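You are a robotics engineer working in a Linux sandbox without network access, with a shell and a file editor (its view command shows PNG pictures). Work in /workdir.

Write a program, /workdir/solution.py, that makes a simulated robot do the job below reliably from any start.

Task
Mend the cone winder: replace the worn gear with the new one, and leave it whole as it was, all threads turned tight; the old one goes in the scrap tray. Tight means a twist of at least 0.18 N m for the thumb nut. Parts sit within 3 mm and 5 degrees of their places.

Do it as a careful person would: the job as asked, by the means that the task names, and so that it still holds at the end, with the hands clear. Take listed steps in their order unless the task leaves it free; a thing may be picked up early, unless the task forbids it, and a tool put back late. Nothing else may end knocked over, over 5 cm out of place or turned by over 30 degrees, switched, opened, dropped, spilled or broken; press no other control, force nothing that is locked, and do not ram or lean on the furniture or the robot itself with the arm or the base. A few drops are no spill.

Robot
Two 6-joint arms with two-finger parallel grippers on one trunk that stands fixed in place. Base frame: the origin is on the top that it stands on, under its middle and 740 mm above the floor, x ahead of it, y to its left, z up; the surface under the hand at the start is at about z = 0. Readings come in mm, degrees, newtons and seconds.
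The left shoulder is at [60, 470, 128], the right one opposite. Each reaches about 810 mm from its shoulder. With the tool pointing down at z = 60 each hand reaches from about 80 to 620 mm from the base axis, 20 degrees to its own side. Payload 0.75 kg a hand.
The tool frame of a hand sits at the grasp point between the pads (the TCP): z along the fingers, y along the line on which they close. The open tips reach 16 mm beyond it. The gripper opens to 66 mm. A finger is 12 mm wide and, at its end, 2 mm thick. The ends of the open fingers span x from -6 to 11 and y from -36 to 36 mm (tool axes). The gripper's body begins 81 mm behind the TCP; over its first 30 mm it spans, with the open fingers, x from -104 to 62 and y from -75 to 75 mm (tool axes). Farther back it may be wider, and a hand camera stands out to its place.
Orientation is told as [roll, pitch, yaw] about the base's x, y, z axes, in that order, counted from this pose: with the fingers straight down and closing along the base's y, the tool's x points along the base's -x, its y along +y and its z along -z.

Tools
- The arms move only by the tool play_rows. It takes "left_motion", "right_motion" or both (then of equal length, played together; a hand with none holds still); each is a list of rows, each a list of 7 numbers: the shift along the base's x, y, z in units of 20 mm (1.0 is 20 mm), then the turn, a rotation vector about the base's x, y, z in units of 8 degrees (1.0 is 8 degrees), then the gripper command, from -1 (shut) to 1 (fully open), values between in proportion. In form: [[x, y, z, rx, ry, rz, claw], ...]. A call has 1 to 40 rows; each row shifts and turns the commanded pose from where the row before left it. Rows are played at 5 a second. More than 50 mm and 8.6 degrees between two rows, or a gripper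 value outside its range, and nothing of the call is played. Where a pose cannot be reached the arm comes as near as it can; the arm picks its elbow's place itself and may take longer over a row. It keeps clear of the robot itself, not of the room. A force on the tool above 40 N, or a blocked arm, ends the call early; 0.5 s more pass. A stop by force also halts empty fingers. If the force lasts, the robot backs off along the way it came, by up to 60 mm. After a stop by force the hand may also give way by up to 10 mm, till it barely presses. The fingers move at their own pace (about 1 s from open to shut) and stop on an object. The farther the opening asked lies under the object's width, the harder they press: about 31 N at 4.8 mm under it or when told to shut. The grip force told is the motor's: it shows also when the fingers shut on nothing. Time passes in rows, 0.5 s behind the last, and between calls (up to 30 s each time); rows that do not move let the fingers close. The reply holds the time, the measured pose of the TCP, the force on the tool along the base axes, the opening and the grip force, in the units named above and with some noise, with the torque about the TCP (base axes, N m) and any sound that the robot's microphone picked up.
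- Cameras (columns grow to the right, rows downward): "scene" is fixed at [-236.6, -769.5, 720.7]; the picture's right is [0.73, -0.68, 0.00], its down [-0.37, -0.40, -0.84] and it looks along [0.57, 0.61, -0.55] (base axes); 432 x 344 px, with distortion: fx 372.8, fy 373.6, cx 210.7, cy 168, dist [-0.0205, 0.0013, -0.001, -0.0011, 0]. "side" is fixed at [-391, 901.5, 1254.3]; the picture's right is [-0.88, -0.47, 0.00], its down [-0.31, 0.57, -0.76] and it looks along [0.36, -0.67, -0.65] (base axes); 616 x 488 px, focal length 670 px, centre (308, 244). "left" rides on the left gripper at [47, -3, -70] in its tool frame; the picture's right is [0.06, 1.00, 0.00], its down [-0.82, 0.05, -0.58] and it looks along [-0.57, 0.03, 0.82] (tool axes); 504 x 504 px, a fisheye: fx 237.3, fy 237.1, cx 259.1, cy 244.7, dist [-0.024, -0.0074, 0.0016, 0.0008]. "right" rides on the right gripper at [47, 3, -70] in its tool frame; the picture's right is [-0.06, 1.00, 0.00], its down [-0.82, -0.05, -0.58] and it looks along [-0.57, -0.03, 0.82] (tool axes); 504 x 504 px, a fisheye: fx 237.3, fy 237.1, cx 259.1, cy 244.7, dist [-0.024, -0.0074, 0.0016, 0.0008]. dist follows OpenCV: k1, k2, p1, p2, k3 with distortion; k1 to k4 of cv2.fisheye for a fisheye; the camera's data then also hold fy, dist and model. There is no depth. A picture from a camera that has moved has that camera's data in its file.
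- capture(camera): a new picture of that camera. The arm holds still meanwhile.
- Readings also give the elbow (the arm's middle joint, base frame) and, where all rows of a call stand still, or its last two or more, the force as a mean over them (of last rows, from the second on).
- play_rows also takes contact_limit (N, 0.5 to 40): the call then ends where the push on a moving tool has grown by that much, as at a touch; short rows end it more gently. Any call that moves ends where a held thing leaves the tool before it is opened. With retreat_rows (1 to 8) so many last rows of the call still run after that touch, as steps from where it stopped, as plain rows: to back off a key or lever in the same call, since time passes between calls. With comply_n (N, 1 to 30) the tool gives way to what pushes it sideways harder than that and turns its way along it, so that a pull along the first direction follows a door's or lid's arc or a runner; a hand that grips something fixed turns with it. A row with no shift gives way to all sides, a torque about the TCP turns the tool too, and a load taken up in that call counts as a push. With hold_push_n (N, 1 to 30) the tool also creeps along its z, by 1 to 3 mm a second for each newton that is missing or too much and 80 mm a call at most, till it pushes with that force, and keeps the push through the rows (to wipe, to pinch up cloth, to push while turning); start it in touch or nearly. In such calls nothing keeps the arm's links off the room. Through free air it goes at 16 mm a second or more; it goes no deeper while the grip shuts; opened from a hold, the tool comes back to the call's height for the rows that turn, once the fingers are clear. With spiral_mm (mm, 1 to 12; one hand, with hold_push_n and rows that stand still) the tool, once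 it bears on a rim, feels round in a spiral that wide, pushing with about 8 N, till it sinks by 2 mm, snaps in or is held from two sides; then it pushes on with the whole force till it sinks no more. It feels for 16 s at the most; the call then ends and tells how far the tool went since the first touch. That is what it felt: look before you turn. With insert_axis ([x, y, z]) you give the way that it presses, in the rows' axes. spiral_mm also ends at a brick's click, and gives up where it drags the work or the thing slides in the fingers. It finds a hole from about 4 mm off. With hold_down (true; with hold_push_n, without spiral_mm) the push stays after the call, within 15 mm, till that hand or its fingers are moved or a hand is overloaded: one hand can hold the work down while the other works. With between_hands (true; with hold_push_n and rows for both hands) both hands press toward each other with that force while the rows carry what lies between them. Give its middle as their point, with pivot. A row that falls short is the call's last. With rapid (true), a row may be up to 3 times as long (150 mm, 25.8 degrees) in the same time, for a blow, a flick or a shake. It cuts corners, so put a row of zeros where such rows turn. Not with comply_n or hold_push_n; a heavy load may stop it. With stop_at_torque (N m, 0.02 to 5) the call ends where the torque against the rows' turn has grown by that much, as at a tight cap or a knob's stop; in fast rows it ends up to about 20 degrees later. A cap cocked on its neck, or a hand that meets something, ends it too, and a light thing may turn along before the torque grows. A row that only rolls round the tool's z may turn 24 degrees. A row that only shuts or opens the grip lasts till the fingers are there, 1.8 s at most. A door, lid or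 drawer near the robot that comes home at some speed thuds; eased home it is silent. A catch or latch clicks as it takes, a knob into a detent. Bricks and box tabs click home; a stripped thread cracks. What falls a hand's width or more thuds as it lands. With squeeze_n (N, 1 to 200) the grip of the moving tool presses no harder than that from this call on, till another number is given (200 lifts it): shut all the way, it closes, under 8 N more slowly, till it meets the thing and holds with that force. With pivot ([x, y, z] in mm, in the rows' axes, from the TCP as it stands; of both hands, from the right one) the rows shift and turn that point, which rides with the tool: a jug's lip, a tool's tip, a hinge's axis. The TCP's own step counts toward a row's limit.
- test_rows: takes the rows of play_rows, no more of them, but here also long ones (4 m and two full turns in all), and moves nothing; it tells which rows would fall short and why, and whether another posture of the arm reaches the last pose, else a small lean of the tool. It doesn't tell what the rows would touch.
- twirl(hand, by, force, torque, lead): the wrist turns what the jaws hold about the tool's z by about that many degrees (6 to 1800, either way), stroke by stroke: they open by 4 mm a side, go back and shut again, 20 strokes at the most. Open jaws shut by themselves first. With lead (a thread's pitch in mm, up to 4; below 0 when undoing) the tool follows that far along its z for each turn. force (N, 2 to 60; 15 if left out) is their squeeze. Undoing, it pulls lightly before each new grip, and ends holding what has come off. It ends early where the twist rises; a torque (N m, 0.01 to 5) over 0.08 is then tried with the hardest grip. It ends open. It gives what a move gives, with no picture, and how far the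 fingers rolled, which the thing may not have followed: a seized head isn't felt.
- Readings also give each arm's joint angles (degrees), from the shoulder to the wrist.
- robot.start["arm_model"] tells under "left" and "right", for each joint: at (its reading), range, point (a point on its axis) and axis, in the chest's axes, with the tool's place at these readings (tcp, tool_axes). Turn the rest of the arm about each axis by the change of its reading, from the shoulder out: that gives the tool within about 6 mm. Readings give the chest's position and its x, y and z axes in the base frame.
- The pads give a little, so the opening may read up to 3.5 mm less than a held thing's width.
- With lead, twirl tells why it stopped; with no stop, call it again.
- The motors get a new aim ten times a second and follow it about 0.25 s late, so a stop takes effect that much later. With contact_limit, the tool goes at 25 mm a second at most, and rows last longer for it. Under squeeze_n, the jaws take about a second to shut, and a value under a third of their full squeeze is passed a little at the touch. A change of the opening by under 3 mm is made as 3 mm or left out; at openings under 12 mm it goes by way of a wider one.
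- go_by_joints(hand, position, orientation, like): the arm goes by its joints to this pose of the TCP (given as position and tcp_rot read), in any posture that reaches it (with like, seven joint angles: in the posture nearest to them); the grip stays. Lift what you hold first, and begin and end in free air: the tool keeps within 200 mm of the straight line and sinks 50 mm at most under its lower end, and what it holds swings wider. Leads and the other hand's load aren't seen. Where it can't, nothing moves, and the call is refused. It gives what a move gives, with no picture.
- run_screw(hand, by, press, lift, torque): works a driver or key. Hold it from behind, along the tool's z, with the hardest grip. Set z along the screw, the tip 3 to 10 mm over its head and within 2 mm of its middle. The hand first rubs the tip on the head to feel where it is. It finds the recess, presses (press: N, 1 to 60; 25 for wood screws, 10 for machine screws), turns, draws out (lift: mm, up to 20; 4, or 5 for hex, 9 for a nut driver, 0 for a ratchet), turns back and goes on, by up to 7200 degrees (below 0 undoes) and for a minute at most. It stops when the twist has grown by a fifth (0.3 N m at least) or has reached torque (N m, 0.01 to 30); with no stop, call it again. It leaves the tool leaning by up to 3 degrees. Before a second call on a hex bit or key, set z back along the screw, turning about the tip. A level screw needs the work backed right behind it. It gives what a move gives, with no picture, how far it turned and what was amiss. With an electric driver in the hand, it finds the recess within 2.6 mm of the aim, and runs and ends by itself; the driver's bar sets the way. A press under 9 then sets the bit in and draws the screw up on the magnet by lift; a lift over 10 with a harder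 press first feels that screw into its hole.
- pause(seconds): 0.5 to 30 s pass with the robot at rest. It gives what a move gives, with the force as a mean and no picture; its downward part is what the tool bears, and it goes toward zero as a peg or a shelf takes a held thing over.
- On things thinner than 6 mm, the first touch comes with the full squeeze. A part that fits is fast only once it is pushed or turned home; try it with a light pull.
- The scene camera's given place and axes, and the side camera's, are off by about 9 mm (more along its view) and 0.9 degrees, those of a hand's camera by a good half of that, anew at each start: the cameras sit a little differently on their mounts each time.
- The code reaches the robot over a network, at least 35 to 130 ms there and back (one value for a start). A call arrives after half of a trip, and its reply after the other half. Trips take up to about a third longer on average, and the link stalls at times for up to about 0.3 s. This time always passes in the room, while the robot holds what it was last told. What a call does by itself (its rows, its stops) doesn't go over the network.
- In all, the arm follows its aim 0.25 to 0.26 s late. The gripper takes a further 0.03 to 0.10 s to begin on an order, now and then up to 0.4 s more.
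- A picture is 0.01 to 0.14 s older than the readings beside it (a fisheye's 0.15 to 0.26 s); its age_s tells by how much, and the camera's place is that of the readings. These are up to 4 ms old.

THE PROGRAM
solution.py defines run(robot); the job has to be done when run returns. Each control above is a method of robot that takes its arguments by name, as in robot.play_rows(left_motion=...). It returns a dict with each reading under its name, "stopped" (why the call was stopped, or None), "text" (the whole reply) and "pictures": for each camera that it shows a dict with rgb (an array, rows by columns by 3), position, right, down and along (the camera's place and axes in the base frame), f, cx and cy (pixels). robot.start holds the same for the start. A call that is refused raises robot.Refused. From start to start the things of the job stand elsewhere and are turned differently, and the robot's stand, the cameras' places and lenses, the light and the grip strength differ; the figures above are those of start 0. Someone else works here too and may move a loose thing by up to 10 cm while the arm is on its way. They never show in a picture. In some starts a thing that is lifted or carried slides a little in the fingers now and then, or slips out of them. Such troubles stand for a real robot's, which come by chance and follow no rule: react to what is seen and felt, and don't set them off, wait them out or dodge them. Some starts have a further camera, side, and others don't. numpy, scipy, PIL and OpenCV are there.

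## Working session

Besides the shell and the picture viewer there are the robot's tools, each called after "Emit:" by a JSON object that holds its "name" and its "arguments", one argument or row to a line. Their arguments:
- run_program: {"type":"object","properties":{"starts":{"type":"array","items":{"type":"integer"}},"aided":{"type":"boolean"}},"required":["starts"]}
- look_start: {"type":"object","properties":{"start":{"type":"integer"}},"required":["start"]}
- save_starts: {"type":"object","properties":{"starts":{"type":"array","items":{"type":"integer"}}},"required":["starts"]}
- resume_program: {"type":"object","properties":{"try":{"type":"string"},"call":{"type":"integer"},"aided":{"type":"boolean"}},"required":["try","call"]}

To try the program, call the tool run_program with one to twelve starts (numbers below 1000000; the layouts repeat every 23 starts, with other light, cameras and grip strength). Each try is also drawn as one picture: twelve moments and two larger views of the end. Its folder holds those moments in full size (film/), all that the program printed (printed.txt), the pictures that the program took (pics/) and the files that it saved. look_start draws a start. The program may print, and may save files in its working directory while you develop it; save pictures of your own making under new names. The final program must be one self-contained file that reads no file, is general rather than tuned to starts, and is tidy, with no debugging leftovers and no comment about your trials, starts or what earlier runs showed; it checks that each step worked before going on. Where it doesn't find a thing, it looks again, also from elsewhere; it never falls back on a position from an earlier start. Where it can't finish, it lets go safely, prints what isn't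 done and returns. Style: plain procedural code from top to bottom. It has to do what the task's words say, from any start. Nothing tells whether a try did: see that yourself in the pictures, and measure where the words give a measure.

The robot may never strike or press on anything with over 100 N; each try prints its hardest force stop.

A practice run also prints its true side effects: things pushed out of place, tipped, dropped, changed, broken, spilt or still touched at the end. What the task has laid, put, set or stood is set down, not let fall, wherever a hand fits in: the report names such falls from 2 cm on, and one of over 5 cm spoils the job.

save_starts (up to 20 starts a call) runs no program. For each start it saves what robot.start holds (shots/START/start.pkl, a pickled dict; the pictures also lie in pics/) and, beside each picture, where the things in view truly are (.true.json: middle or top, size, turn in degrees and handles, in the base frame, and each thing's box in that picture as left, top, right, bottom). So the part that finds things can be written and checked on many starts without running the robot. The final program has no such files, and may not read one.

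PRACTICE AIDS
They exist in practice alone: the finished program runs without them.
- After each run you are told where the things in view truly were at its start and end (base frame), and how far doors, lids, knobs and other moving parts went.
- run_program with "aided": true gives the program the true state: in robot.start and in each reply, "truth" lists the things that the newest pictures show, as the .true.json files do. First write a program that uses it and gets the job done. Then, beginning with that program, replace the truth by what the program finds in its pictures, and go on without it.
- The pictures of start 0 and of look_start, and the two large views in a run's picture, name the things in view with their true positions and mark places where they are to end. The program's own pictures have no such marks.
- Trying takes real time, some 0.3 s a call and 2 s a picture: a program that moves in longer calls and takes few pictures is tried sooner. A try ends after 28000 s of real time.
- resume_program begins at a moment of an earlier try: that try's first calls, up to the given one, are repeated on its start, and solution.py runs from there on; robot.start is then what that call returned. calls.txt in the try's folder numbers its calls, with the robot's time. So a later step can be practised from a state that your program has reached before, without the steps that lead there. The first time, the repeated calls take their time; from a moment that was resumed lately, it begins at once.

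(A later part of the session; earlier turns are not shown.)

```bash
cd /workdir && cat dev/p1_vision.py dev/p2_shapes.py
```

```text
import time

import cv2
import numpy as np
from scipy.spatial.transform import Rotation

# ---------------------------------------------------------------- poses (4 x 4, mm and degrees)

X, Y, Z = np.eye(3)


def pose(shift=(0, 0, 0), turn=(0, 0, 0)):
    T = np.eye(4)
    T[:3, :3] = Rotation.from_rotvec(np.array(turn, float), degrees=True).as_matrix()
    T[:3, 3] = shift
    return T


def inv(T):
    return np.linalg.inv(T)


def apply(T, points):
    return np.asarray(points, float) @ T[:3, :3].T + T[:3, 3]


def turn_of(T):
    return Rotation.from_matrix(T[:3, :3]).as_rotvec(degrees=True)


def gap(A, B):
    """The shift and the turn, in the common frame's axes, that take pose A to pose B."""
    return np.r_[B[:3, 3] - A[:3, 3], turn_of(B @ inv(A))]


def moved(T, step):
    """Pose T shifted by step[:3] and turned about its own origin by step[3:], in the outer frame's axes."""
    out = pose(turn=step[3:]) @ T if len(step) > 3 else T.copy()
    out[:3, 3] = T[:3, 3] + step[:3]
    return out


def raised(T, height):
    return moved(T, height * Z)


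def angle_between(a, b):
    return float(np.degrees(np.arctan2(size(np.cross(a, b)), a @ b)))


def wrapped(angle):
    return (angle + 180) % 360 - 180


def size(v):
    return float(np.linalg.norm(v))


def unit(v):
    return v / (np.linalg.norm(v, axis=-1, keepdims=True) + 1e-12)


# ---------------------------------------------------------------- the fisheye cameras


def camera_pose(pic):
    T = np.eye(4)
    u, _, v = np.linalg.svd(np.stack([pic["right"], pic["down"], pic["along"]], 1))
    T[:3, :3], T[:3, 3] = u @ v, pic["position"]
    return T


def lens(pic, angle):
    k, a = pic["dist"], angle * angle
    return 1 + a * (k[0] + a * (k[1] + a * (k[2] + a * k[3])))


def project(pic, points):
    off = np.hypot(points[..., 0], points[..., 1]) + 1e-9
    angle = np.arctan2(off, points[..., 2])
    scale = angle * lens(pic, angle) / off
    return points[..., :2] * scale[..., None] * [pic["f"], pic["fy"]] + [pic["cx"], pic["cy"]]


def rays(pic, pixels):
    flat = (np.asarray(pixels, float) - [pic["cx"], pic["cy"]]) / [pic["f"], pic["fy"]]
    off = np.linalg.norm(flat, axis=-1) + 1e-9
    angle = off
    for _ in range(5):
        angle = off / lens(pic, angle)
    return np.concatenate([flat * (np.sin(angle) / off)[..., None], np.cos(angle)[..., None]], -1)


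def in_view(pic, pixels, margin=8):
    rows, cols = pic["rgb"].shape[:2]
    u, v = pixels[..., 0], pixels[..., 1]
    inside = (u > margin) & (v > margin) & (u < cols - margin) & (v < rows - margin)
    return inside & (np.hypot(u - pic["cx"], v - pic["cy"]) < 252 - margin)


def sample(image, pixels):
    pixels = np.ascontiguousarray(pixels, np.float32)
    return cv2.remap(image, pixels[..., 0], pixels[..., 1], cv2.INTER_CUBIC, borderMode=cv2.BORDER_REPLICATE)


# ---------------------------------------------------------------- shapes: every thing is a list of convex solids

PAINTS = {
    "wood": (205, 170, 115), "mat": (135, 146, 150), "teal": (45, 110, 112), "black": (52, 51, 54),
    "yellow": (180, 145, 60), "steel": (185, 182, 178), "brass": (185, 155, 70), "cream": (228, 218, 190),
    "shade": (85, 90, 90), "red": (190, 58, 55), "white": (240, 240, 236), "finger": (55, 55, 56), "hole": (40, 38, 36),
}
PAINT_NUMBER = {name: number for number, name in enumerate(PAINTS)}


def solid(paint, rings, step=2.5, trust=1.0):
    """A convex solid through rings of corners (bottom to top, anticlockwise), with points along its edges."""
    V = np.array(rings, float)
    N = np.roll(V, -1, 1)
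    side = unit(np.cross(N[1:] - V[:-1], V[1:] - N[:-1]))
    cap = unit(np.cross(V, N).sum(1))
    faces = np.concatenate([np.broadcast_to(-cap[0], V[:1].shape), side, np.broadcast_to(cap[-1], V[:1].shape)])
    start = np.r_[V.reshape(-1, 3), V[:-1].reshape(-1, 3)]
    span = np.r_[(N - V).reshape(-1, 3), (V[1:] - V[:-1]).reshape(-1, 3)]
    one = np.r_[faces[:-1].reshape(-1, 3), side.reshape(-1, 3)]
    other = np.r_[faces[1:].reshape(-1, 3), np.roll(side, 1, 1).reshape(-1, 3)]
    counts = np.maximum(1, np.round(np.linalg.norm(span, axis=1) / step)).astype(int)
    edge = np.repeat(np.arange(len(span)), counts)
    share = (np.arange(len(edge)) - np.repeat(np.cumsum(counts) - counts, counts) + 0.5) / counts[edge]
    corners = V.reshape(-1, 3)
    normals = np.r_[side.reshape(-1, 3), -cap[:1], cap[-1:]]
    middle = (corners.min(0) + corners.max(0)) / 2
    return {
        "paint": PAINT_NUMBER[paint], "trust": trust, "corners": corners, "normals": normals,
        "offsets": (corners @ normals.T).max(0), "middle": middle,
        "radius": np.linalg.norm(corners - middle, axis=1).max(), "edge": edge, "share": share,
        "points": start[edge] + span[edge] * share[:, None], "along": unit(span)[edge],
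        "one": one[edge], "other": other[edge],
    }


def turned(paint, profile, y=0.0, sides=32, **more):
    """A solid of revolution from (radius, height) pairs."""
    a = np.arange(sides) * 2 * np.pi / sides
    return solid(paint, [np.c_[r * np.cos(a), y + r * np.sin(a), np.full(sides, z)] for r, z in profile], **more)


def slab(paint, middle, half, corner, levels, **more):
    """A block with rounded upright edges; levels are (inset, height) pairs."""
    rings = []
    for inset, z in levels:
        ring = []
        for quarter, signs in enumerate([(1, 1), (-1, 1), (-1, -1), (1, -1)]):
            for a in np.linspace(0, np.pi / 2, 6 if corner > 3 else 2) + quarter * np.pi / 2:
                bend = max(corner - inset, 0.05)
                xy = np.array(signs) * (np.array(half) - inset - bend) + bend * np.array([np.cos(a), np.sin(a)])
                ring.append([*(xy + middle), z])
        rings.append(ring)
    return solid(paint, rings, **more)


def cast(scene, directions):
    """For rays from the camera: the distance to the first solid that each meets, its paint and its thing's name.

    A scene holds, under each thing's name, its solids and its pose in the camera's frame.
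    """
    depth = np.full(len(directions), 1e6)
    paint = np.full(len(directions), PAINT_NUMBER["wood"])
    thing = np.full(len(directions), "table", object)
    for name, (solids, T) in scene.items():
        eye, local = inv(T)[:3, 3], directions @ T[:3, :3]
        for s in solids:
            to = s["middle"] - eye
            near = np.flatnonzero((local @ to) ** 2 >= to @ to - s["radius"] ** 2)
            if not len(near):
                continue
            slope = local[near] @ s["normals"].T
            reach = (s["offsets"] - s["normals"] @ eye) / np.where(np.abs(slope) < 1e-9, 1e-9, slope)
            enter = np.where(slope < 0, reach, 0).max(1)
            leave = np.where(slope >= 0, reach, 1e6).min(1)
            hit = (enter < leave) & (enter > 0) & (enter < depth[near])
            depth[near[hit]], paint[near[hit]], thing[near[hit]] = enter[hit], s["paint"], name
    return depth, paint, thing


# ---------------------------------------------------------------- fitting shapes to the edges in a picture


def tones(rgb):
    """Colours as brightness and two hue contrasts, on a scale where shading counts little."""
    c = np.log(np.maximum(np.asarray(rgb, np.float32), 0) + 12)
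    r, g, b = c[..., 0], c[..., 1], c[..., 2]
    return np.stack([0.45 * (r + g + b) / 3, r - g, 0.8 * (g - b)], -1)


PAINT_TONES = tones(list(PAINTS.values()))


def outline(pic, scene, names, clear=2.5):
    """Points on the visible outline of these things, with the change of colour expected across it."""
    rows = [np.zeros((0, 15))]
    for number, name in enumerate(names):
        solids, T = scene[name]
        eye = inv(T)[:3, 3]
        for s in solids:
            sight = eye - s["points"]
            rim = (((sight * s["one"]).sum(1) > 0) != ((sight * s["other"]).sum(1) > 0)) & (s["trust"] > 0)
            rows.append(np.c_[s["points"][rim], apply(T, s["points"][rim]), s["along"][rim] @ T[:3, :3].T,
                              (s["one"] + s["other"])[rim] @ T[:3, :3].T,
                              np.tile([s["paint"], s["trust"], number], (rim.sum(), 1))])
    table = np.concatenate(rows)
    table = table[in_view(pic, project(pic, table[:, 3:6]))]
    seen, owner = table[:, 3:6], table[:, 14].astype(int)
    pixels = project(pic, seen)
    way = unit(project(pic, seen + 0.1 * table[:, 6:9]) - pixels)
    normal = np.c_[way[:, 1], -way[:, 0]]
    normal *= np.sign(((project(pic, seen + 0.1 * table[:, 9:12]) - pixels) * normal).sum(1))[:, None]
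    probes = pixels + np.array([-clear, -0.5, 0.5, clear])[:, None, None] * normal
    depth, paint, thing = [a.reshape(4, -1) for a in cast(scene, rays(pic, probes).reshape(-1, 3))]
    change = PAINT_TONES[paint[2]] - PAINT_TONES[paint[1]]
    good = (thing[1] == np.array(names, object)[owner]) & (paint[1] == table[:, 12])
    good &= (paint[0] == paint[1]) & (paint[2] == paint[3])
    good &= (depth[2] > np.linalg.norm(seen, axis=1) - 3) & (np.linalg.norm(change, axis=1) > 0.07)
    return {"points": table[good, :3], "pixels": pixels[good], "normal": normal[good], "change": change[good],
            "trust": table[good, 13], "owner": owner[good]}


def find_edges(pic, line, reach):
    """How far along its normal each outline point finds the expected edge, and how clear that edge is (0 to 1)."""
    steps = np.arange(-reach - 3, reach + 3.01, 0.5)
    profile = sample(pic["image"], line["pixels"][:, None] + steps[None, :, None] * line["normal"][:, None])
    strength = np.linalg.norm(line["change"], axis=1)
    tone = tones(profile)
    jump = (tone[:, 7:-3] + tone[:, 8:-2] - tone[:, 3:-7] - tone[:, 2:-8])[:, 1:-1] / 2
    along = (jump * unit(line["change"])[:, None]).sum(2)
    score = (along - 0.4 * np.sqrt(np.maximum((jump ** 2).sum(2) - along ** 2, 0))) / strength[:, None]
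    best = (score * np.exp(-0.3 * (steps[6:-6] / reach) ** 2)).argmax(1)
    row = np.arange(len(best))
    clarity = np.clip(score[row, best] / 0.45, 0, 1) * (best > 0) * (best < score.shape[1] - 1)
    window = profile[row[:, None], best[:, None] + np.arange(13)]
    across = window[:, 9:11].mean(1) - window[:, 2:4].mean(1)
    grey = across.mean(1, keepdims=True)
    level = (window * (across - 0.6 * grey)[:, None]).sum(2)
    slope = np.maximum(level[:, 2:] - level[:, :-2], 0)[:, 1:-1]
    weight = np.maximum(slope - 0.5 * slope.max(1, keepdims=True), 0) + 1e-9
    offset = steps[best + 6] + (weight * np.linspace(-2, 2, 9)).sum(1) / weight.sum(1)
    return offset, np.where(clarity > 0.25, clarity, 0)


def fit(pic, scene, names, movers, reaches):
    """Moves things of the scene till the outlines of those named lie on the picture's edges.

    Each mover is (the things that move as one, the frame that they move in, how far they may be off in its axes).
    Returns the new scene, for each name how many points of its outline fit and their share of all, and the
    covariance of the movers' free steps.
    """
    spread = np.concatenate([mover[2] for mover in movers]).astype(float)
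    free, steps = np.flatnonzero(spread), np.zeros(len(spread))

    def scene_at(steps):
        out = dict(scene)
        for (things, frame, _), step in zip(movers, steps.reshape(-1, 6)):
            move = frame @ pose(step[:3], step[3:]) @ inv(frame)
            out.update({name: (out[name][0], move @ out[name][1]) for name in things})
        return out

    def misses(steps):
        now = scene_at(steps)
        T = np.array([now[name][1] for name in names])[line["owner"]]
        seen = np.einsum("nij,nj->ni", T[:, :3, :3], line["points"]) + T[:, :3, 3]
        return ((project(pic, seen) - goal) * line["normal"]).sum(1)

    for reach in reaches:
        line = outline(pic, scene_at(steps), names)
        if len(line["points"]) < 8:
            return scene, {name: (0, 0.0) for name in names}, np.diag(spread[free] ** 2)
        offset, clarity = find_edges(pic, line, reach)
        goal = line["pixels"] + offset[:, None] * line["normal"]
        miss = misses(steps)
        J = np.transpose([misses(steps + 0.01 * e) - miss for e in np.eye(len(steps))[free]]) / 0.01
        for tolerance in np.maximum(reach * np.array([0.6, 0.4, 0.25, 0.15, 0.15]), 0.5):
            weight = line["trust"] * clarity / (1 + (miss / tolerance) ** 2) ** 1.5 / (4 * tolerance) ** 2
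            stiff = 1 / spread[free] ** 2
            doubt = inv(J.T @ (J * weight[:, None]) + np.diag(stiff))
            steps[free] -= doubt @ (J.T @ (weight * miss) + stiff * steps[free])
            miss = misses(steps)
    fitting = (np.abs(miss) < 1.0) & (clarity > 0)
    counts = [fitting[line["owner"] == number] for number in range(len(names))]
    quality = {name: (int(c.sum()), float(c.sum() / max(len(c), 1))) for name, c in zip(names, counts)}
    return scene_at(steps), quality, doubt


# ---------------------------------------------------------------- the winder, its parts and the fingers
# The room's frame has its origin on the table under the winder's middle pin as it stands at first; y runs along the
# row of gears towards the crank, z is up. A part's own frame has its origin on its axis, in its underside.

MAT_Z = 11.0
DRIVE_Y, SPINDLE_Y = 72.0, -50.0


def shaft_shape(y, gear_radius):
    return [turned("black", [(gear_radius, 32), (gear_radius, 40)], y, trust=0),
            turned("black", [(11, 40), (11, 56)], y),
            turned("black", [(5, 56), (5, 82.5)], y, trust=0),
            turned("steel", [(5.1, 82.5), (3.5, 84)], y, step=1)]


def gear_shape(paint, teeth=0):
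    solids = [turned(paint, [(11, 8), (11, 24)]), turned("hole", [(4.2, 24), (4.2, 24.05)], step=1)]
    if not teeth:
        return solids + [turned(paint, [(32.5, 0), (32.5, 8)], sides=64, trust=0.3)]
    tooth = np.array([(29, -2.2, 0), (34, -0.85, 0), (34, 0.85, 0), (29, 2.2, 0)])
    rings = [apply(pose(turn=(0, 0, angle)), tooth) for angle in np.arange(teeth) * 360 / teeth]
    solids += [solid(paint, [ring, ring + 8 * Z], step=2) for ring in rings]
    return solids + [turned(paint, [(29.5, 0), (29.5, 8)], sides=64, trust=0)]


SHAPES = {
    "board": [slab("mat", (64.9, -80.0), (139.0, 359.2), 0.1, [(0, 10.6), (0, 10.9)], step=5)],
    "base": [slab("teal", (0, 20), (52, 121.4), 15, [(0, 16.4), (0.7, 27.9), (1.2, 29), (2.3, 29.5)]),
             slab("shade", (0, 20), (51.7, 121.1), 15, [(0, 12), (0, 16.4)], trust=0),
             slab("teal", (0, 127.5), (15.6, 6.6), 2, [(0, 30), (0, 56), (1, 57)]),
             slab("teal", (0, -87.5), (15.6, 6.6), 2, [(0, 30), (0, 56), (1, 57)]),
             turned("steel", [(3.9, 30), (3.9, 77), (3, 78)], trust=0),
             *shaft_shape(DRIVE_Y, 42), *shaft_shape(SPINDLE_Y, 20)],
    "worn gear": gear_shape("yellow"),
    "new gear": gear_shape("white"),
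    "bridge": [slab("steel", (0, 20), (15, 116), 0.1, [(0, -0.2), (0, 10)]),
               *[turned("hole", [(r, 10), (r, 10.05)], y, step=1) for r, y in ((5.55, SPINDLE_Y), (4.7, 0), (5.55, DRIVE_Y))]],
    "nut": [turned("brass", [(8.4, 0), (8.4, 5.2)]),
            turned("brass", [(12.9, 5.2), (13.4, 5.7), (13.4, 15.3), (12.4, 16.3)], sides=64),
            turned("hole", [(4, 16.3), (4, 16.35)], trust=0.3)],
    "head": [turned("cream", [(22.5, 0), (23.2, 0.7), (23.2, 3), (22.5, 3.7)]),
             turned("cream", [(18.2, 3.7), (18.19, 15), (12.65, 65.3), (8.4, 70)])],
    "crank": [turned("red", [(12.3, 0), (13, 0.7), (13, 24.7), (12.3, 25.4)]),
              slab("red", (0, 23.3), (7.6, 23.3), 2, [(0, 18.1), (0, 23.7)]),
              turned("black", [(4.3, 24), (7.9, 32), (8.45, 49.7), (4.65, 54)], 38.1)],
    "tray": [slab("red", (0, 0), (52.5, 52.5), 5, [(0, 0), (0, 4)]),
             *[slab("red", 50.2 * side, 2.3 + 48 * np.abs(side[::-1]), 2, [(0, 4), (0, 22)])
               for side in np.r_[np.eye(2), -np.eye(2)]]],
}
TOOTHED = {"worn gear": gear_shape("yellow", 32), "new gear": gear_shape("white", 32)}
SEATS = {
    "worn gear": pose((0, 0, 32)), "new gear": pose((0, 0, 32)), "bridge": pose((0, 0, 57)), "nut": pose((0, 0, 67)),
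    "head": pose((0, SPINDLE_Y, 69)), "crank": pose((0, DRIVE_Y, 69)),
}
ALL_ROUND = range(0, 360, 20)
GEAR_RESTS = [((0, 0, 0), [0]), ((180, 0, 0), [0]), ((142, 0, 0), range(0, 360, 45))]
RESTS = {  # the tilts at which a part can lie, each with the turns about the upright that look different
    "worn gear": GEAR_RESTS, "new gear": GEAR_RESTS, "tray": [((0, 0, 0), range(0, 90, 10))],
    "bridge": [((0, 0, 0), range(0, 360, 6))],
    "nut": [((0, 0, 0), [0]), ((180, 0, 0), [0]), ((90, 0, 0), range(0, 360, 30))],
    "head": [((0, 0, 0), [0]), ((99.7, 0, 0), ALL_ROUND)],
    "crank": [((-29, 0, 0), ALL_ROUND)],
}


def finger_shape(width):
    """Both fingers and the gripper's body in the tool's frame. Only the tapered ends are exact."""
    solids = []
    for side in (1, -1):
        def ring(z, back, front, inner, outer):
            low, high = sorted([side * (width / 2 + inner), side * (width / 2 + outer)])
            return [[back, low, z], [front, low, z], [front, high, z], [back, high, z]]

        solids += [
            solid("finger", [ring(-24, -15.4, 16.5, 3.8, 19.2), ring(16, -1.35, 8.55, 0, 1.6)], step=1),
            solid("finger", [ring(-85, -38, 30, 6, 36), ring(-24, -15.4, 16.5, 3.8, 19.2)], step=10, trust=0),
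            solid("finger", [ring(-55, 0, 31, 6, 32), ring(-42, 0, 33, 5, 30), ring(-33, 0, 26, 4.5, 26)], step=10, trust=0),
        ]
    body = [[[-104, -75, z], [40, -75, z], [40, 75, z], [-104, 75, z]] for z in (-120, -78)]
    return solids + [solid("finger", body, step=10, trust=0)]
```

```bash
cd /workdir && cat dev/p3_arm.py dev/hooks.py
```

```text
# ---------------------------------------------------------------- the arms

HANDS = ("left", "right")
DOWN = np.diag([-1.0, 1.0, -1.0, 1.0])
JOINTS = [0, 1, 3, 4, 5, 6]
FRICTION = np.array([0.13, 1.0, 0.4, 0.12, 0.13, 0.15])  # degrees by which each joint trails its aim
SAG = np.array([0, -1.35, -0.1, 0, -0.2, 0])  # degrees by which each joint's aim has to lead it for the arm's weight
POSTURES = np.array([[-90, -90, 22, -80, 10, -180], [180, 120, 170, 80, 170, 180]])  # the joint angles that are used
STIFFNESS = np.array([2.6, 5.0, 6.0, 0.9, 1.4, 0.4])  # N m for each degree more

session = {}  # the robot and its last reply
arms = {}
parts = {}


class Unfinished(Exception):
    """A step of the job could not be done."""


class Mishap(Unfinished):
    """A step went wrong in a way that another attempt may mend."""


def down(position, yaw=0.0, pitch=0.0):
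    """The pose of a hand that points down."""
    return pose(position, (0, 0, yaw)) @ pose(turn=(0, pitch, 0)) @ DOWN


def reading(hand, name):
    return np.array(session["reply"][f"{hand}_{name}"], float)


def read_pose(hand):
    T = pose(reading(hand, "position"))
    T[:3, :3] = Rotation.from_euler("xyz", reading(hand, "tcp_rot"), degrees=True).as_matrix()
    return T @ DOWN


def chain(hand, q):
    """The tool's pose at these joint angles, and how it changes with each."""
    arm, T, axes, points = arms[hand], np.eye(4), [], []
    turns = Rotation.from_rotvec(arm["axes"] * (q - arm["at"])[:, None], degrees=True).as_matrix()
    for axis, point, R in zip(arm["axes"], arm["points"], turns):
        axes.append(T[:3, :3] @ axis)
        points.append(apply(T, point))
        T = T @ np.r_[np.c_[R, point - R @ point], [[0, 0, 0, 1]]]
    T = T @ arm["tool"]
    return T, np.r_[np.radians(np.cross(axes, T[:3, 3] - points)).T, np.transpose(axes)]


def solve(hand, goal, q, damping=0.02):
    """The joint angles near q that bring the tool to the goal."""
    weights = np.array([1, 1, 1, 3, 3, 3.0])
    for _ in range(12):
        T, J = chain(hand, q)
        J = J * weights[:, None]
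        step = np.linalg.solve(J.T @ J + damping * np.eye(6), J.T @ (gap(T, goal) * weights))
        q = q + step / max(1.0, np.abs(step).max() / 15)
        if np.abs(step).max() < 0.003:
            break
    return q


def set_up_arm(hand):
    start = session["reply"]
    model, chest = start["arm_model"][hand], np.array(start["chest position"])
    tool = pose(chest + model["tcp"])
    tool[:3, :3] = Rotation.from_matrix(np.transpose(model["tool_axes"])).as_matrix()
    at = np.array(model["at"])[JOINTS]
    arms[hand] = {
        "range": np.clip(np.array(model["range"])[JOINTS].T + [[3], [-3]], *POSTURES),
        "at": at, "axes": unit(np.array(model["axis"])[JOINTS]), "points": np.array(model["point"])[JOINTS] + chest,
        "tool": tool, "q": at, "aim": at.copy(), "lean": np.zeros(6), "friction": FRICTION.copy(), "claw": 1.0,
        "offsets": np.zeros(6),
        "mount": inv(read_pose(hand)) @ camera_pose(start["pictures"][hand]),
    }


def use(tool, **arguments):
    """Calls one of the robot's tools and takes in the readings."""
    session["reply"] = getattr(session["robot"], tool)(**arguments)
    for hand in HANDS:
        arms[hand]["q"] = solve(hand, read_pose(hand), reading(hand, "joint angles")[JOINTS])
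    return session["reply"]


def hand_pose(hand):
    """Where the hand truly is, in the winder's frame."""
    arm = arms[hand]
    return arm["frame"] @ chain(hand, arm["q"] + arm["offsets"])[0]


def joints_for(hand, goal, near):
    arm = arms[hand]
    return solve(hand, inv(arm["frame"]) @ goal, near + arm["offsets"]) - arm["offsets"]


def posture(hand, goal):
    """The joint angles for a pose in the room with the elbow up, or None where the arm has none."""
    arm, q = arms[hand], np.array([60.0, 25, 70, 0, 85, 60])
    for _ in range(2):
        T = arm["frame"] @ chain(hand, q + arm["offsets"])[0]
        seen = (inv(T) @ goal)[:3, 0]
        q[5] = wrapped(q[5] + np.degrees(np.arctan2(seen[1], seen[0])))
        q = joints_for(hand, goal, q)
    q[5] = wrapped(q[5])
    miss = gap(arm["frame"] @ chain(hand, q + arm["offsets"])[0], goal)
    return q if size(miss) < 0.5 and (q > arm["range"][0]).all() and (q < arm["range"][1]).all() else None


def row_of(hand, step):
    return [*(np.array(step[:3]) / 20), *(np.array(step[3:]) / 8), arms[hand]["claw"]]


def play(hand, rows, **options):
    for first in range(0, len(rows), 40):
        reply = use("play_rows", **{hand + "_motion": [[float(v) for v in row] for row in rows[first:first + 40]]}, **options)
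        if reply["stopped"]:
            break
    return reply["stopped"]


def steer(hand, path, free=True, force=(0, 0, 0), **options):
    """Takes the arm through these joint angles, one set a row. Each joint's aim leads it by what its friction holds
    back, and by what it takes to build up this force (N) along the way. A move in free air teaches the leads."""
    arm = arms[hand]
    first, aim, lean = arm["q"], arm["aim"], arm["lean"]
    sag = aim - first - lean
    T, rows, mark, heading = chain(hand, aim)[0], [], first, np.zeros(6)
    torques = np.degrees(chain(hand, first + arm["offsets"])[1][:3]).T @ (np.array(force) @ arm["frame"][:3, :3]) / 1000
    for number, q in enumerate(path):
        going = np.abs(q - mark) > 0.04
        heading = np.where(going, np.sign(q - mark), heading)
        mark = np.where(going, q, mark)
        lean = np.where(going & (heading * lean < arm["friction"]), heading * arm["friction"], lean)
        aim = q + sag + lean + torques / STIFFNESS * (number + 1) / len(path)
        following = chain(hand, aim)[0]
        step = gap(T, following)
        pieces = int(max(size(step[:3]) / 48, size(step[3:]) / 8.4)) + 1
        rows += [row_of(hand, step / pieces)] * pieces
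        T = following
    stopped = play(hand, rows, **options)
    if stopped:
        arm["aim"], arm["lean"] = arm["q"], -sag
        return stopped
    went = (heading * (arm["q"] - first) > 0.08) | (np.abs(q - first) > 2)
    lead = aim - arm["q"] - sag
    if free:
        turned_back = went & (heading * arm["lean"] < -0.7 * arm["friction"]) & (np.abs(q - first) < 8)
        learnt = arm["friction"] + 0.25 * (heading * lead - arm["friction"])
        arm["friction"] = np.where(turned_back, np.clip(learnt, 0.6 * FRICTION, 1.6 * FRICTION), arm["friction"])
        lead = np.where(went, heading * arm["friction"], lead)
    arm["aim"], arm["lean"] = aim, lead
    return None


def follow(hand, poses, **options):
    path = [arms[hand]["q"]]
    for goal in poses:
        path.append(joints_for(hand, goal, path[-1]))
    return steer(hand, path[1:], **options)


def line(hand, start, goal, speed):
    """Poses along the straight way, at most speed mm apart and closer at both ends. The wrist keeps to its range."""
    step, rolls = gap(start, goal), np.zeros(2)
    if size(step[3:]) > 60:
        ends = [posture(hand, T) for T in (start, goal)]
        rolls = np.array([arms[hand]["q"][5] if q is None else q[5] for q in ends])
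        start = start @ pose(turn=-rolls[0] * Z)
        step = gap(start, goal @ pose(turn=-rolls[1] * Z))
    count = max(size(step[:3]) / speed, (size(step[3:]) + abs(rolls[1] - rolls[0])) / 6)
    if count <= 1:
        return [goal]
    share = np.linspace(0, 1, int(np.ceil(1.25 * count)) + 2)[1:]
    share -= 0.25 * np.sin(2 * np.pi * share) / (2 * np.pi)
    return [moved(start, step * s) @ pose(turn=(rolls[0] + s * (rolls[1] - rolls[0])) * Z) for s in share]


def go(hand, *goals, speed=28.0):
    """Moves through free air, by way of each goal in turn."""
    path, start = [], hand_pose(hand)
    for goal in goals:
        path += line(hand, start, goal, speed)
        start = goal
    stopped = follow(hand, path)
    if stopped:
        raise Mishap(f"the {hand} arm was stopped on its way ({stopped})")


def levers(hand, at):
    """Where a point of the tool's frame is, and how each joint shifts it and turns the tool, for each degree."""
    arm = arms[hand]
    T, J = chain(hand, arm["q"] + arm["offsets"])
    R = arm["frame"][:3, :3]
    swings = np.cross(np.radians(J[3:].T), T[:3, :3] @ at).T
    return apply(arm["frame"] @ T, at), np.r_[R @ (J[:3] + swings), R @ J[3:]]


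def sink(hand, depth, free=True):
    """Lowers the hand by the shoulder alone. Friction locks the other joints, so it does not stray sideways."""
    step = -depth / levers(hand, np.zeros(3))[1][2, 1] * np.eye(6)[1]
    count = int(abs(depth) / 2.5) + 2
    return steer(hand, [arms[hand]["q"] + step * (number + 1) / count for number in range(count)], free)


def trim(hand, goal, at, short=0.0, across=0.3, along=0.6):
    """Brings a point of the tool's frame to its place at the goal, or so many mm short of it on the shoulder's arc.
    It uses the shoulder for the height and the wrist for the rest, since their friction lets them be set finely."""
    used = [1, 3, 4, 5]
    for attempt in range(10):
        point, J = levers(hand, at)
        miss = np.r_[apply(goal, at) - point, gap(hand_pose(hand), goal)[5]]
        step = np.zeros(6)
        step[used] = np.linalg.solve(J[np.ix_([0, 1, 2, 5], used)], miss)
        step[1] += short / J[2, 1]
        slack = 1 + 0.1 * attempt
        errors = np.linalg.norm(J[:3], axis=0) * np.abs(step)
        wanted = np.r_[0, errors[1] > along * slack, 0, errors[3:5] > 0.75 * across * slack, abs(step[5]) > 0.3 * slack]
        if not wanted.any():
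            return True
        step[1] *= 0.7 if errors[1] > 2 else 1
        stopped = steer(hand, [arms[hand]["q"] + wanted * step * share for share in (0.6, 1)])
        if stopped:
            raise Mishap(f"the {hand} arm was stopped ({stopped})")
    return False


def arrive(hand, goal, at=np.zeros(3), short=0.0, **limits):
    """Comes down on a pose from just above it, finely."""
    arm = arms[hand]
    q = joints_for(hand, goal, arm["q"])
    q[1] += (short + 5) / levers(hand, at)[1][2, 1]
    above = arm["frame"] @ chain(hand, q + arm["offsets"])[0]
    if hand_pose(hand)[2, 3] > above[2, 3] + 14:
        go(hand, raised(above, 9), speed=16)
    for _ in range(3):
        go(hand, above, speed=5)
        miss = gap(hand_pose(hand), above)
        if size(miss[:2]) < 2 and size(miss[3:]) < 0.8:
            break
    return trim(hand, goal, at, short, **limits)


def set_opening(hand, width, squeeze=200):
    arms[hand]["claw"] = float(np.clip(width / 33 - 1, -1, 1))
    play(hand, [row_of(hand, np.zeros(6))], squeeze_n=squeeze)
    return float(reading(hand, "width"))


def swing(hand, goal):
    """Goes through free air by the joints. After that the commanded pose is known exactly."""
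    arm = arms[hand]
    aim = joints_for(hand, goal, arm["q"]) + SAG
    T = chain(hand, aim)[0]
    orientation = Rotation.from_matrix((T @ DOWN)[:3, :3]).as_euler("xyz", degrees=True)
    use("go_by_joints", hand=hand, position=T[:3, 3].tolist(), orientation=orientation.tolist(),
        like=np.insert(aim, 2, 0).tolist())
    arm["aim"], arm["lean"] = aim, aim - arm["q"] - SAG


def lean_on(hand, lean, rows=2, **options):
    """Lets each joint's aim lead it by this much, beyond what the arm's weight takes."""
    arm = arms[hand]
    sag = arm["aim"] - arm["q"] - arm["lean"]
    aims = np.linspace(arm["aim"], arm["q"] + sag + lean, rows + 1)
    poses = [chain(hand, aim)[0] for aim in aims]
    stopped = play(hand, [row_of(hand, gap(A, B)) for A, B in zip(poses, poses[1:])], **options)
    arm["aim"] = arm["q"] if stopped else aims[-1]
    arm["lean"] = arm["aim"] - arm["q"] - sag
    return stopped


def relax(hand):
    """Lets the arm rest where it is, pushing on nothing."""
    lean_on(hand, np.zeros(6))


def roll(hand, angle, speed=20.0, **options):
    """Turns the wrist's last joint alone; above 0 is clockwise, seen from behind the hand."""
    arm = arms[hand]
    return lean_on(hand, arm["lean"] + [0, 0, 0, 0, 0, angle], int(np.ceil(abs(angle) / speed)), **options)


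import pickle
np.set_printoptions(precision=2, suppress=True, linewidth=200)
KEPT = []
def log(*a):
    print(f"[{session['reply']['clock']:.0f}]", *a)
def keep(pic):
    n = len(KEPT); KEPT.append(n)
    d = {k: v for k, v in pic.items() if k not in ("image", "fingers", "rgb")}
    d["png"] = cv2.imencode(".png", pic["rgb"])[1]
    d["width"] = float(reading(pic["hand"], "width")); d["parts"] = {k: dict(v) for k, v in parts.items()}; d["clock"] = session["reply"]["clock"]
    d["widths"] = {h: float(reading(h, "width")) for h in HANDS}; d["seated"] = set(session["seated"]); d["q"] = arms[pic["hand"]]["q"]; d["hands"] = {h: hand_pose(h) for h in HANDS}; d["truth"] = session["reply"].get("truth")
    pickle.dump(d, open(f"k{session['reply']['clock']:06.1f}_{n}.pkl", "wb"))
def status(hand, tag=""):
    r = session["reply"]; T = hand_pose(hand)
    log(tag, hand, T[:3, 3], turn_of(T @ inv(DOWN)), "F", r[hand + "_force"], "M", r[hand + "_moment"], "w", r[hand + "_width"], r[hand + "_grasp_force"], r["stopped"], [l for l in r["text"].split("\n") if not l.startswith(("left_", "right_", "chest", "clock", "left joints", "right joints", "truth"))])
def truth(*names):
    r = session["robot"].capture(camera="side")
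    for t in r.get("truth", {"things": []})["things"] if isinstance(r.get("truth"), dict) else r.get("truth", []):
        if "centre" in t and any(n in t["name"] for n in names): log("TRUE", t["name"], t["centre"], t.get("yaw"), t.get("tilt"))
def save_state(tag):
    pickle.dump((arms, parts, {k: v for k, v in session.items() if k not in ("robot", "reply")}), open(f"state_{tag}.pkl", "wb")); log("STATE", tag)
TRACE = []
_use = use
def use(tool, **arguments):
    r = _use(tool, **arguments)
    TRACE.append({"tool": tool, "args": arguments, "reply": {k: v for k, v in r.items() if k != "pictures"}, "q": {h: arms[h]["q"].copy() for h in HANDS}, "true": {h: hand_pose(h) for h in HANDS}})
    return r
def save_trace():
    pickle.dump((TRACE, arms), open("trace.pkl", "wb"))
def load_state(robot, path):
    session.update(robot=robot, reply=robot.start)
    a, p, *s = pickle.load(open(path, "rb")); arms.update(a); parts.update(p); session.update(*s)
```

```bash
cd /workdir && cat dev/p4_look.py
```

```text
# ---------------------------------------------------------------- seeing where the hands and the parts are


def prepare(pic):
    pic = dict(pic)
    pic["image"] = pic["rgb"].astype(np.float32)
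    return pic


def project_any(pic, points):
    """Pixels of points in the frame of any camera, and whether they are in its picture."""
    if pic.get("model") == "fisheye":
        pixels = project(pic, points)
        return pixels, in_view(pic, pixels, 3)
    flat = points[..., :2] / np.maximum(points[..., 2:], 1)
    flat = flat * (1 + pic.get("dist", [0])[0] * np.minimum((flat ** 2).sum(-1, keepdims=True), 2))
    pixels = flat * [pic["f"], pic.get("fy", pic["f"])] + [pic["cx"], pic["cy"]]
    return pixels, (pixels > 0).all(-1) & (pixels < np.array(pic["rgb"].shape[1::-1]) - 1).all(-1)


def guess_winder(pictures, around, span, yaws):
    """The pose in the base frame at which the winder's teal base and red crank best match the pictures."""
    inner = [(x, y, 30) for x in (-46, -38, 38, 46) for y in range(-90, 135, 14) if abs(x) > 40 or abs(y + 55) < 25]
    outer = [(x, y, 22) for x in (-62, 62) for y in range(-90, 135, 14)]
    outer += [(x, y, 22) for x in range(-40, 41, 16) for y in (-113, 153)]
    crank = [(0, y, 94) for y in (66, 72, 78, 90, 98)]
    points = np.array(inner + outer + crank, float)
    offsets = np.arange(-span, span + 1, 6.0)
    shifts = np.stack(np.meshgrid(offsets, offsets, [0.0]), -1).reshape(-1, 1, 3)
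    scores = np.zeros((len(yaws), len(shifts)))
    for pic in pictures:
        tone = tones(cv2.GaussianBlur(pic["rgb"], (0, 0), 1.0))
        teal = np.clip((-tone[..., 1] - 0.25) / 0.2, 0, 1) * (np.abs(tone[..., 2]) < 0.25)
        red = np.clip((tone[..., 1] - 0.45) / 0.25, 0, 1)
        maps = [cv2.GaussianBlur(m.astype(np.float32), (0, 0), blur) for m, blur in ((teal, 2), (red, 4))]
        for number, yaw in enumerate(yaws):
            placed = apply(around @ pose(turn=(0, 0, yaw)), points) + shifts
            pixels, seen = project_any(pic, apply(inv(camera_pose(pic)), placed))
            teal, red = [sample(m, pixels) * seen for m in maps]
            scores[number] += teal[:, :len(inner)].mean(1) - teal[:, len(inner):-len(crank)].mean(1)
            scores[number] += 0.3 * red[:, -len(crank):].mean(1)
    number, best = np.unravel_index(scores.argmax(), scores.shape)
    return moved(around @ pose(turn=(0, 0, yaws[number])), shifts[best, 0])


def snap(hand):
    """A picture from a hand's camera, with the room's pose in it as the arm's joints tell it."""
    time.sleep(0.4)  # a picture is older than the readings beside it, so the arm has to stand for a moment
    reply = session["robot"].capture(camera=hand)
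    pic = prepare(reply["pictures"][hand])
    pic["hand"], pic["tool"] = hand, inv(arms[hand]["mount"])
    pic["fingers"] = finger_shape(float(reading(hand, "width")))
    arms[hand]["q"] = solve(hand, camera_pose(pic) @ inv(arms[hand]["given mount"]), arms[hand]["q"])
    pic["room"] = pic["tool"] @ inv(hand_pose(hand))
    return pic


def frame_of(holder):
    """The pose in the room of what a part can be on: the room itself, a hand or another part."""
    if holder == "room":
        return np.eye(4)
    return hand_pose(holder) if holder in HANDS else frame_of(parts[holder]["on"]) @ parts[holder]["pose"]


def note(name, holder, T):
    """Remembers that a part is on this holder, at pose T in the room."""
    parts[name] = {"on": holder, "pose": inv(frame_of(holder)) @ T}


def other(hand):
    return HANDS[1 - HANDS.index(hand)]


def scene_of(pic):
    """What a picture is expected to show."""
    hand = pic["hand"]
    scene = {name: (SHAPES[name], pic["room"] @ frame_of(name)) for name in parts}
    scene.update({name: (SHAPES[name], pic["tool"] @ part["pose"]) for name, part in parts.items() if part["on"] == hand})
    scene[hand] = (pic["fingers"], pic["tool"])
    scene[other(hand)] = (finger_shape(float(reading(other(hand), "width"))), pic["room"] @ hand_pose(other(hand)))
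    return scene


def modelled(hand, q, errors):
    """The hand's pose as its camera would tell it, given the errors of the joints' readings, of the arm's place and
    of the camera's mount; and how that pose changes with each error."""
    frame = moved(arms[hand]["first frame"], errors[6:12])
    T, J = chain(hand, q + errors[:6])
    T, R, one, nil = frame @ T, frame[:3, :3], np.eye(3), np.zeros((3, 3))
    lever = np.radians(np.cross(one, T[:3, 3] - frame[:3, 3])).T
    J = np.block([[R @ J[:3], one, lever, T[:3, :3], nil], [R @ J[3:], nil, one, nil, T[:3, :3]]])
    return T @ pose(errors[12:15], errors[15:]), J


def calibrate():
    """Finds both arms' errors and the winder's place on the board from all sightings so far, by a Kalman filter."""
    spread = [2, 2, 2, 3.5, 3, 2.5, 50, 50, 3, 0.3, 0.3, 5, 0.4, 0.3, 0.4, 0.2, 0.2, 0.2]
    places = {"left": slice(3, 21), "right": slice(21, 39)}
    for _ in range(3):
        known, state, doubt = session["errors"], np.zeros(39), np.diag(np.r_[0.4, 0.4, 0.1, spread, spread] ** 2)
        for hand, q, seen, base, noise, drift in session["sightings"]:
            doubt[:3, :3] += drift ** 2 * np.diag([1, 1, 0.2])
            doubt[places[hand], places[hand]][:6, :6] += 0.008 ** 2 * np.eye(6)
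            G = np.zeros((9, 39))
            G[:3, :3] = np.eye(3)
            T, G[3:, places[hand]] = modelled(hand, q, known[places[hand]])
            miss = np.r_[base - known[:3], gap(T, seen)] - G @ (state - known)
            expected = G @ doubt @ G.T
            oddness = max(1.0, miss @ np.linalg.solve(expected + noise, miss) / 20)
            gain = doubt @ G.T @ inv(expected + oddness * noise)
            state, doubt = state + gain @ miss, doubt - gain @ G @ doubt
        session["errors"] = state
    parts["base"]["pose"] = pose((*state[:2], 0), state[2] * Z)
    for hand, place in places.items():
        arm, errors = arms[hand], state[place]
        arm["offsets"], arm["frame"] = errors[:6], moved(arm["first frame"], errors[6:12])
        arm["mount"] = pose(errors[12:15], errors[15:]) @ arm["finger mount"]


def look(hand, reaches=(6, 3, 2, 2), spread=(3, 3, 3, 0.7, 0.7, 0.7), base_spread=1.5):
    """Takes a picture and learns from the board and the winder in it where the hand and the winder truly are."""
    pic = snap(hand)
    scene = scene_of(pic)
    winder = ["base"] + [name for name, part in parts.items() if part["on"] == "base"]
    outside = [name for name in scene if name != hand and parts.get(name, {}).get("on") != hand]
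    movers = [(winder, pic["room"] @ pose(frame_of("base")[:3, 3]), base_spread * np.array([1, 1, 0, 0, 0, 0.5])),
              (outside, pic["room"] @ pose(hand_pose(hand)[:3, 3]), spread)]
    landmarks = ["board", "base"] + [name for name in winder if name in session["seated"]]
    scene, quality, doubt = fit(pic, scene, landmarks, movers, reaches)
    count = sum(count for count, _ in quality.values())
    pic["located"] = count >= 80 and count >= 0.55 * sum(count / share for count, share in quality.values() if count)
    pic["winder seen"] = pic["located"] and quality["base"][0] >= 40 and quality["base"][1] >= 0.55
    camera = inv(scene["board"][1])
    base = gap(np.eye(4), camera @ scene["base"][1])[[0, 1, 5]]
    log("look", hand, " ".join(f"{n[:2]}{c}/{s:.2f}" for n, (c, s) in quality.items()), gap(hand_pose(hand), camera @ pic["tool"]), hand_pose(hand)[:3, 3].round(), base, session["errors"][:3])
    if pic["located"]:
        signs, floor = np.r_[np.ones(3), -np.ones(6)], np.array([0.3, 0.3, 0.1, 0.25, 0.25, 0.25, 0.06, 0.06, 0.04])
        noise = doubt * np.outer(signs, signs) + np.diag(floor ** 2)
        shift = base - session["errors"][:3]
        pushed = pic["winder seen"] and shift @ np.linalg.solve(noise[:3, :3], shift) > 16
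        seen = camera @ inv(arms[hand]["finger mount"])
        session["sightings"].append((hand, arms[hand]["q"], seen, base, noise, 30 if pushed else session["drift"]))
        session["drift"] = 0.03
        calibrate()
        pic["tool"] = inv(arms[hand]["mount"])
        pic["room"] = pic["tool"] @ inv(hand_pose(hand))
    keep(pic)
    return pic


def find_mount(hand, pic):
    """Finds how the camera sits on the hand from the fingers' outline."""
    given = inv(arms[hand]["given mount"])
    backdrop = [slab("mat", (0, 0), (3000, 3000), 1, [(0, 200), (0, 210)], step=1e4, trust=0)]

    def fitted(T, spread, reaches):
        scene = {hand: (pic["fingers"], T), "backdrop": (backdrop, given)}
        scene, quality, _ = fit(pic, scene, [hand], [([hand], T, spread)], reaches)
        return (*quality[hand], scene[hand][1])

    shifts = np.r_[np.zeros((1, 3)), 5 * np.eye(3), -5 * np.eye(3)]
    tries = [fitted(given @ pose(shift), (4, 4, 4, 0.1, 0.1, 0.1), (14, 8, 4, 2)) for shift in shifts]
    count, share, T = fitted(max(tries, key=lambda found: found[0])[2], (2, 2, 2, 0.3, 0.3, 0.3), (4, 2, 2))
    log("mount", hand, count, round(share, 2), gap(arms[hand]["given mount"], inv(T)))
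    if share > 0.7:
        arms[hand]["mount"] = arms[hand]["finger mount"] = inv(T)
    return share > 0.7


def get_bearings(hand, views):
    """Calibrates a hand's camera and its arm from pictures of the winder at these poses."""
    arm, mounted, found = arms[hand], False, 0
    swing(hand, views[0])
    for view in views:
        go(hand, view)
        if found:
            found += look(hand, (14, 8, 4, 2, 2), (8, 8, 8, 2, 2, 2), 0.5)["winder seen"]
            continue
        pic = snap(hand)
        mounted = mounted or find_mount(hand, pic)
        if mounted:
            frame, winder = arm["frame"], guess_winder([pic], inv(arm["first frame"]), 66, np.arange(-10, 11, 2.5))
            arm["frame"] = inv(winder) @ camera_pose(pic) @ inv(arm["mount"]) @ inv(chain(hand, arm["q"])[0])
            found = int(look(hand, (20, 14, 10, 6, 3, 2), (20, 20, 20, 4, 4, 4), 0.5)["located"])
            arm["frame"] = arm["frame"] if found else frame
    if found < 2:
        raise Unfinished(f"the {hand} camera did not find the winder")


# ---------------------------------------------------------------- finding the loose parts


def tooth_phase(pic, T):
    """The turn about its axis that puts the teeth of a gear at pose T (camera's frame) on those in the picture."""
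    a = np.radians(np.arange(0, 360, 1.0))
    ring = apply(T, np.c_[32 * np.cos(a), 32 * np.sin(a), np.full(360, 8.0)])
    level = tones(sample(pic["image"], project(pic, ring)[None]))[0, :, 0]
    return np.degrees(np.angle(((level - level.mean()) * np.exp(32j * a)).sum())) / 32


def refit(pic, name, guess, about, spread, reaches=(6, 3, 2, 2)):
    """Fits a part near a guess of its pose. spread is in the axes of the frame about; both are given in the room.

    Returns how many points of its outline fit, their share of all, and its pose.
    """
    scene, frame = scene_of(pic), pic["room"] @ about
    scene[name] = (SHAPES[name], pic["room"] @ guess)
    scene, quality, _ = fit(pic, scene, [name], [([name], frame, spread)], reaches)
    if name in TOOTHED:
        T = scene[name][1] @ pose(turn=tooth_phase(pic, scene[name][1]) * Z)
        scene[name] = (TOOTHED[name], T)
        scene, quality, _ = fit(pic, scene, [name], [([name], T, (0, 0, 0, 0, 0, 3)), ([name], frame, spread)], (3, 2, 2))
    return (*quality[name], inv(pic["room"]) @ scene[name][1])


def corners_of(name):
    return np.concatenate([s["corners"] for s in SHAPES[name]])


def middle_of(name, T):
    corners = corners_of(name)
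    return apply(T, (corners.min(0) + corners.max(0)) / 2)


def ground_at(x, y, leave_out):
    """The height of what a thing would lie on at this place."""
    above = inv(pose((x, y, 500)))
    scene = {name: (SHAPES[name], above @ frame_of(name)) for name in parts if name != leave_out and not holder_of(name)}
    return max(0.0, 500 - cast(scene, -Z[None])[0][0])


def holder_of(name):
    return parts[name]["on"] if name in parts and parts[name]["on"] in HANDS else None


def resting(name, place, tilt=(0, 0, 0), yaw=0.0):
    """The pose of a part that lies with its middle over this place."""
    T = pose(turn=yaw * Z) @ pose(turn=tilt)
    T = moved(T, np.r_[place[:2] - middle_of(name, T)[:2], 0])
    return raised(T, ground_at(*place[:2], name) - apply(T, corners_of(name))[:, 2].min())


def fit_lying(pic, name, guess, reaches=(8, 4, 2, 2)):
    """Fits a part that lies about. A gear may lean on something; the other parts are taken to lie as guessed."""
    spread = (4, 4, 3, 6, 6, 0) if name in TOOTHED else (4, 4, 0.4, 0.3, 0.3, 4)
    return refit(pic, name, guess, pose(middle_of(name, guess)), spread, reaches)


def convincing(name, count, share):
    return count >= 20 and share >= (0.42 if name == "worn gear" else 0.55)


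def confirm(pic, name):
    """Whether a part still lies about where it was. If so, its pose is brought up to date."""
    count, share, T = fit_lying(pic, name, frame_of(name))
    log("confirm", name, count, round(share, 2), T[:3, 3], T[:3, 2] * 57.3, gap(frame_of(name), T))
    if convincing(name, count, share):
        note(name, "room", T)
    return convincing(name, count, share)


def search(pic, name, around, radius):
    """Looks for a part by its colour and its outline, in every way that it can lie, within a radius of a place."""
    rows, cols = pic["rgb"].shape[:2]
    pixels = np.stack(np.meshgrid(np.arange(0, cols, 2.0), np.arange(0, rows, 2.0)), -1)
    directions = rays(pic, pixels)
    scene = {thing: entry for thing, entry in scene_of(pic).items() if thing != name}
    _, paint, thing = [a.reshape(pixels.shape[:2]) for a in cast(scene, directions.reshape(-1, 3))]
    own = SHAPES[name][0]["paint"]
    odd = tones(cv2.GaussianBlur(pic["image"], (0, 0), 0.8)[::2, ::2]) - PAINT_TONES[paint]
    odd -= np.median(odd[thing == "board"], axis=0) if (thing == "board").sum() > 500 else 0
    contrast = PAINT_TONES[own] - PAINT_TONES[paint]
    strength = np.maximum((contrast ** 2).sum(-1), 0.02)
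    along = (odd * contrast).sum(-1) / strength
    astray = np.sqrt(((odd - along[..., None] * contrast) ** 2).sum(-1) / strength)
    likeness = np.clip(np.minimum(along, 1.2) - 0.5 * astray, 0, 1) * in_view(pic, pixels, 4) * ~np.isin(thing, HANDS)
    likeness = likeness.astype(np.float32)

    camera = inv(pic["room"])
    half = np.ptp(corners_of(name), axis=0)

    def place_at(direction, height):
        way = direction @ camera[:3, :3].T
        return camera[:3, 3] + way * ((height - camera[2, 3]) / np.minimum(way[..., 2], -0.05))[..., None]

    places = place_at(directions, MAT_Z + half.min() / 2)
    blur = 0.15 * np.median(half) * pic["f"] / camera[2, 3]
    smooth = cv2.GaussianBlur(likeness, (0, 0), blur) - 0.7 * cv2.GaussianBlur(likeness, (0, 0), 3 * blur)
    peaks = (smooth == cv2.dilate(smooth, np.ones((15, 15)))) & (smooth > 0.08)
    peaks &= np.linalg.norm(places[..., :2] - around[:2], axis=-1) < radius
    guesses = []
    for row, col in sorted(np.argwhere(peaks), key=lambda peak: -smooth[tuple(peak)])[:5]:
        width = int(0.75 * half.max() * pic["f"] / size(places[row, col] - camera[:3, 3]) / 2) + 3
        padded = np.pad(likeness, 2 * width)
        window = directions[np.clip(np.arange(row - width, row + width + 1), 0, len(pixels) - 1)]
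        window = window[:, np.clip(np.arange(col - width, col + width + 1), 0, pixels.shape[1] - 1)]
        for tilt, yaws in RESTS[name]:
            for yaw in yaws:
                T = resting(name, places[row, col], tilt, yaw)
                paints = cast({name: (SHAPES[name], pic["room"] @ T)}, window.reshape(-1, 3))[1]
                template = (paints == own).reshape(window.shape[:2]).astype(np.float32)
                match = cv2.matchTemplate(padded[row:row + 4 * width + 1, col:col + 4 * width + 1], template, cv2.TM_CCOEFF_NORMED)
                _, score, _, best = cv2.minMaxLoc(match)
                middle = middle_of(name, T)
                pixel = project(pic, apply(pic["room"], middle)) + 2.0 * (np.array(best) - width)
                guesses.append((score, place_at(rays(pic, pixel), middle[2]), tilt, yaw))
    fits = []
    for score, place, tilt, yaw in sorted(guesses, key=lambda guess: -guess[0])[:5]:
        count, share, T = fit_lying(pic, name, resting(name, place, tilt, yaw), (8, 6, 4, 2, 2))
        log("search", name, round(score, 2), place, tilt, yaw, count, round(share, 2), T[:3, 3], T[:3, 2] * 57.3)
        if score > 0.45 and convincing(name, count, share):
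            fits.append((score + share, T))
    if fits:
        note(name, "room", max(fits, key=lambda found: found[0])[1])
    return bool(fits)
```

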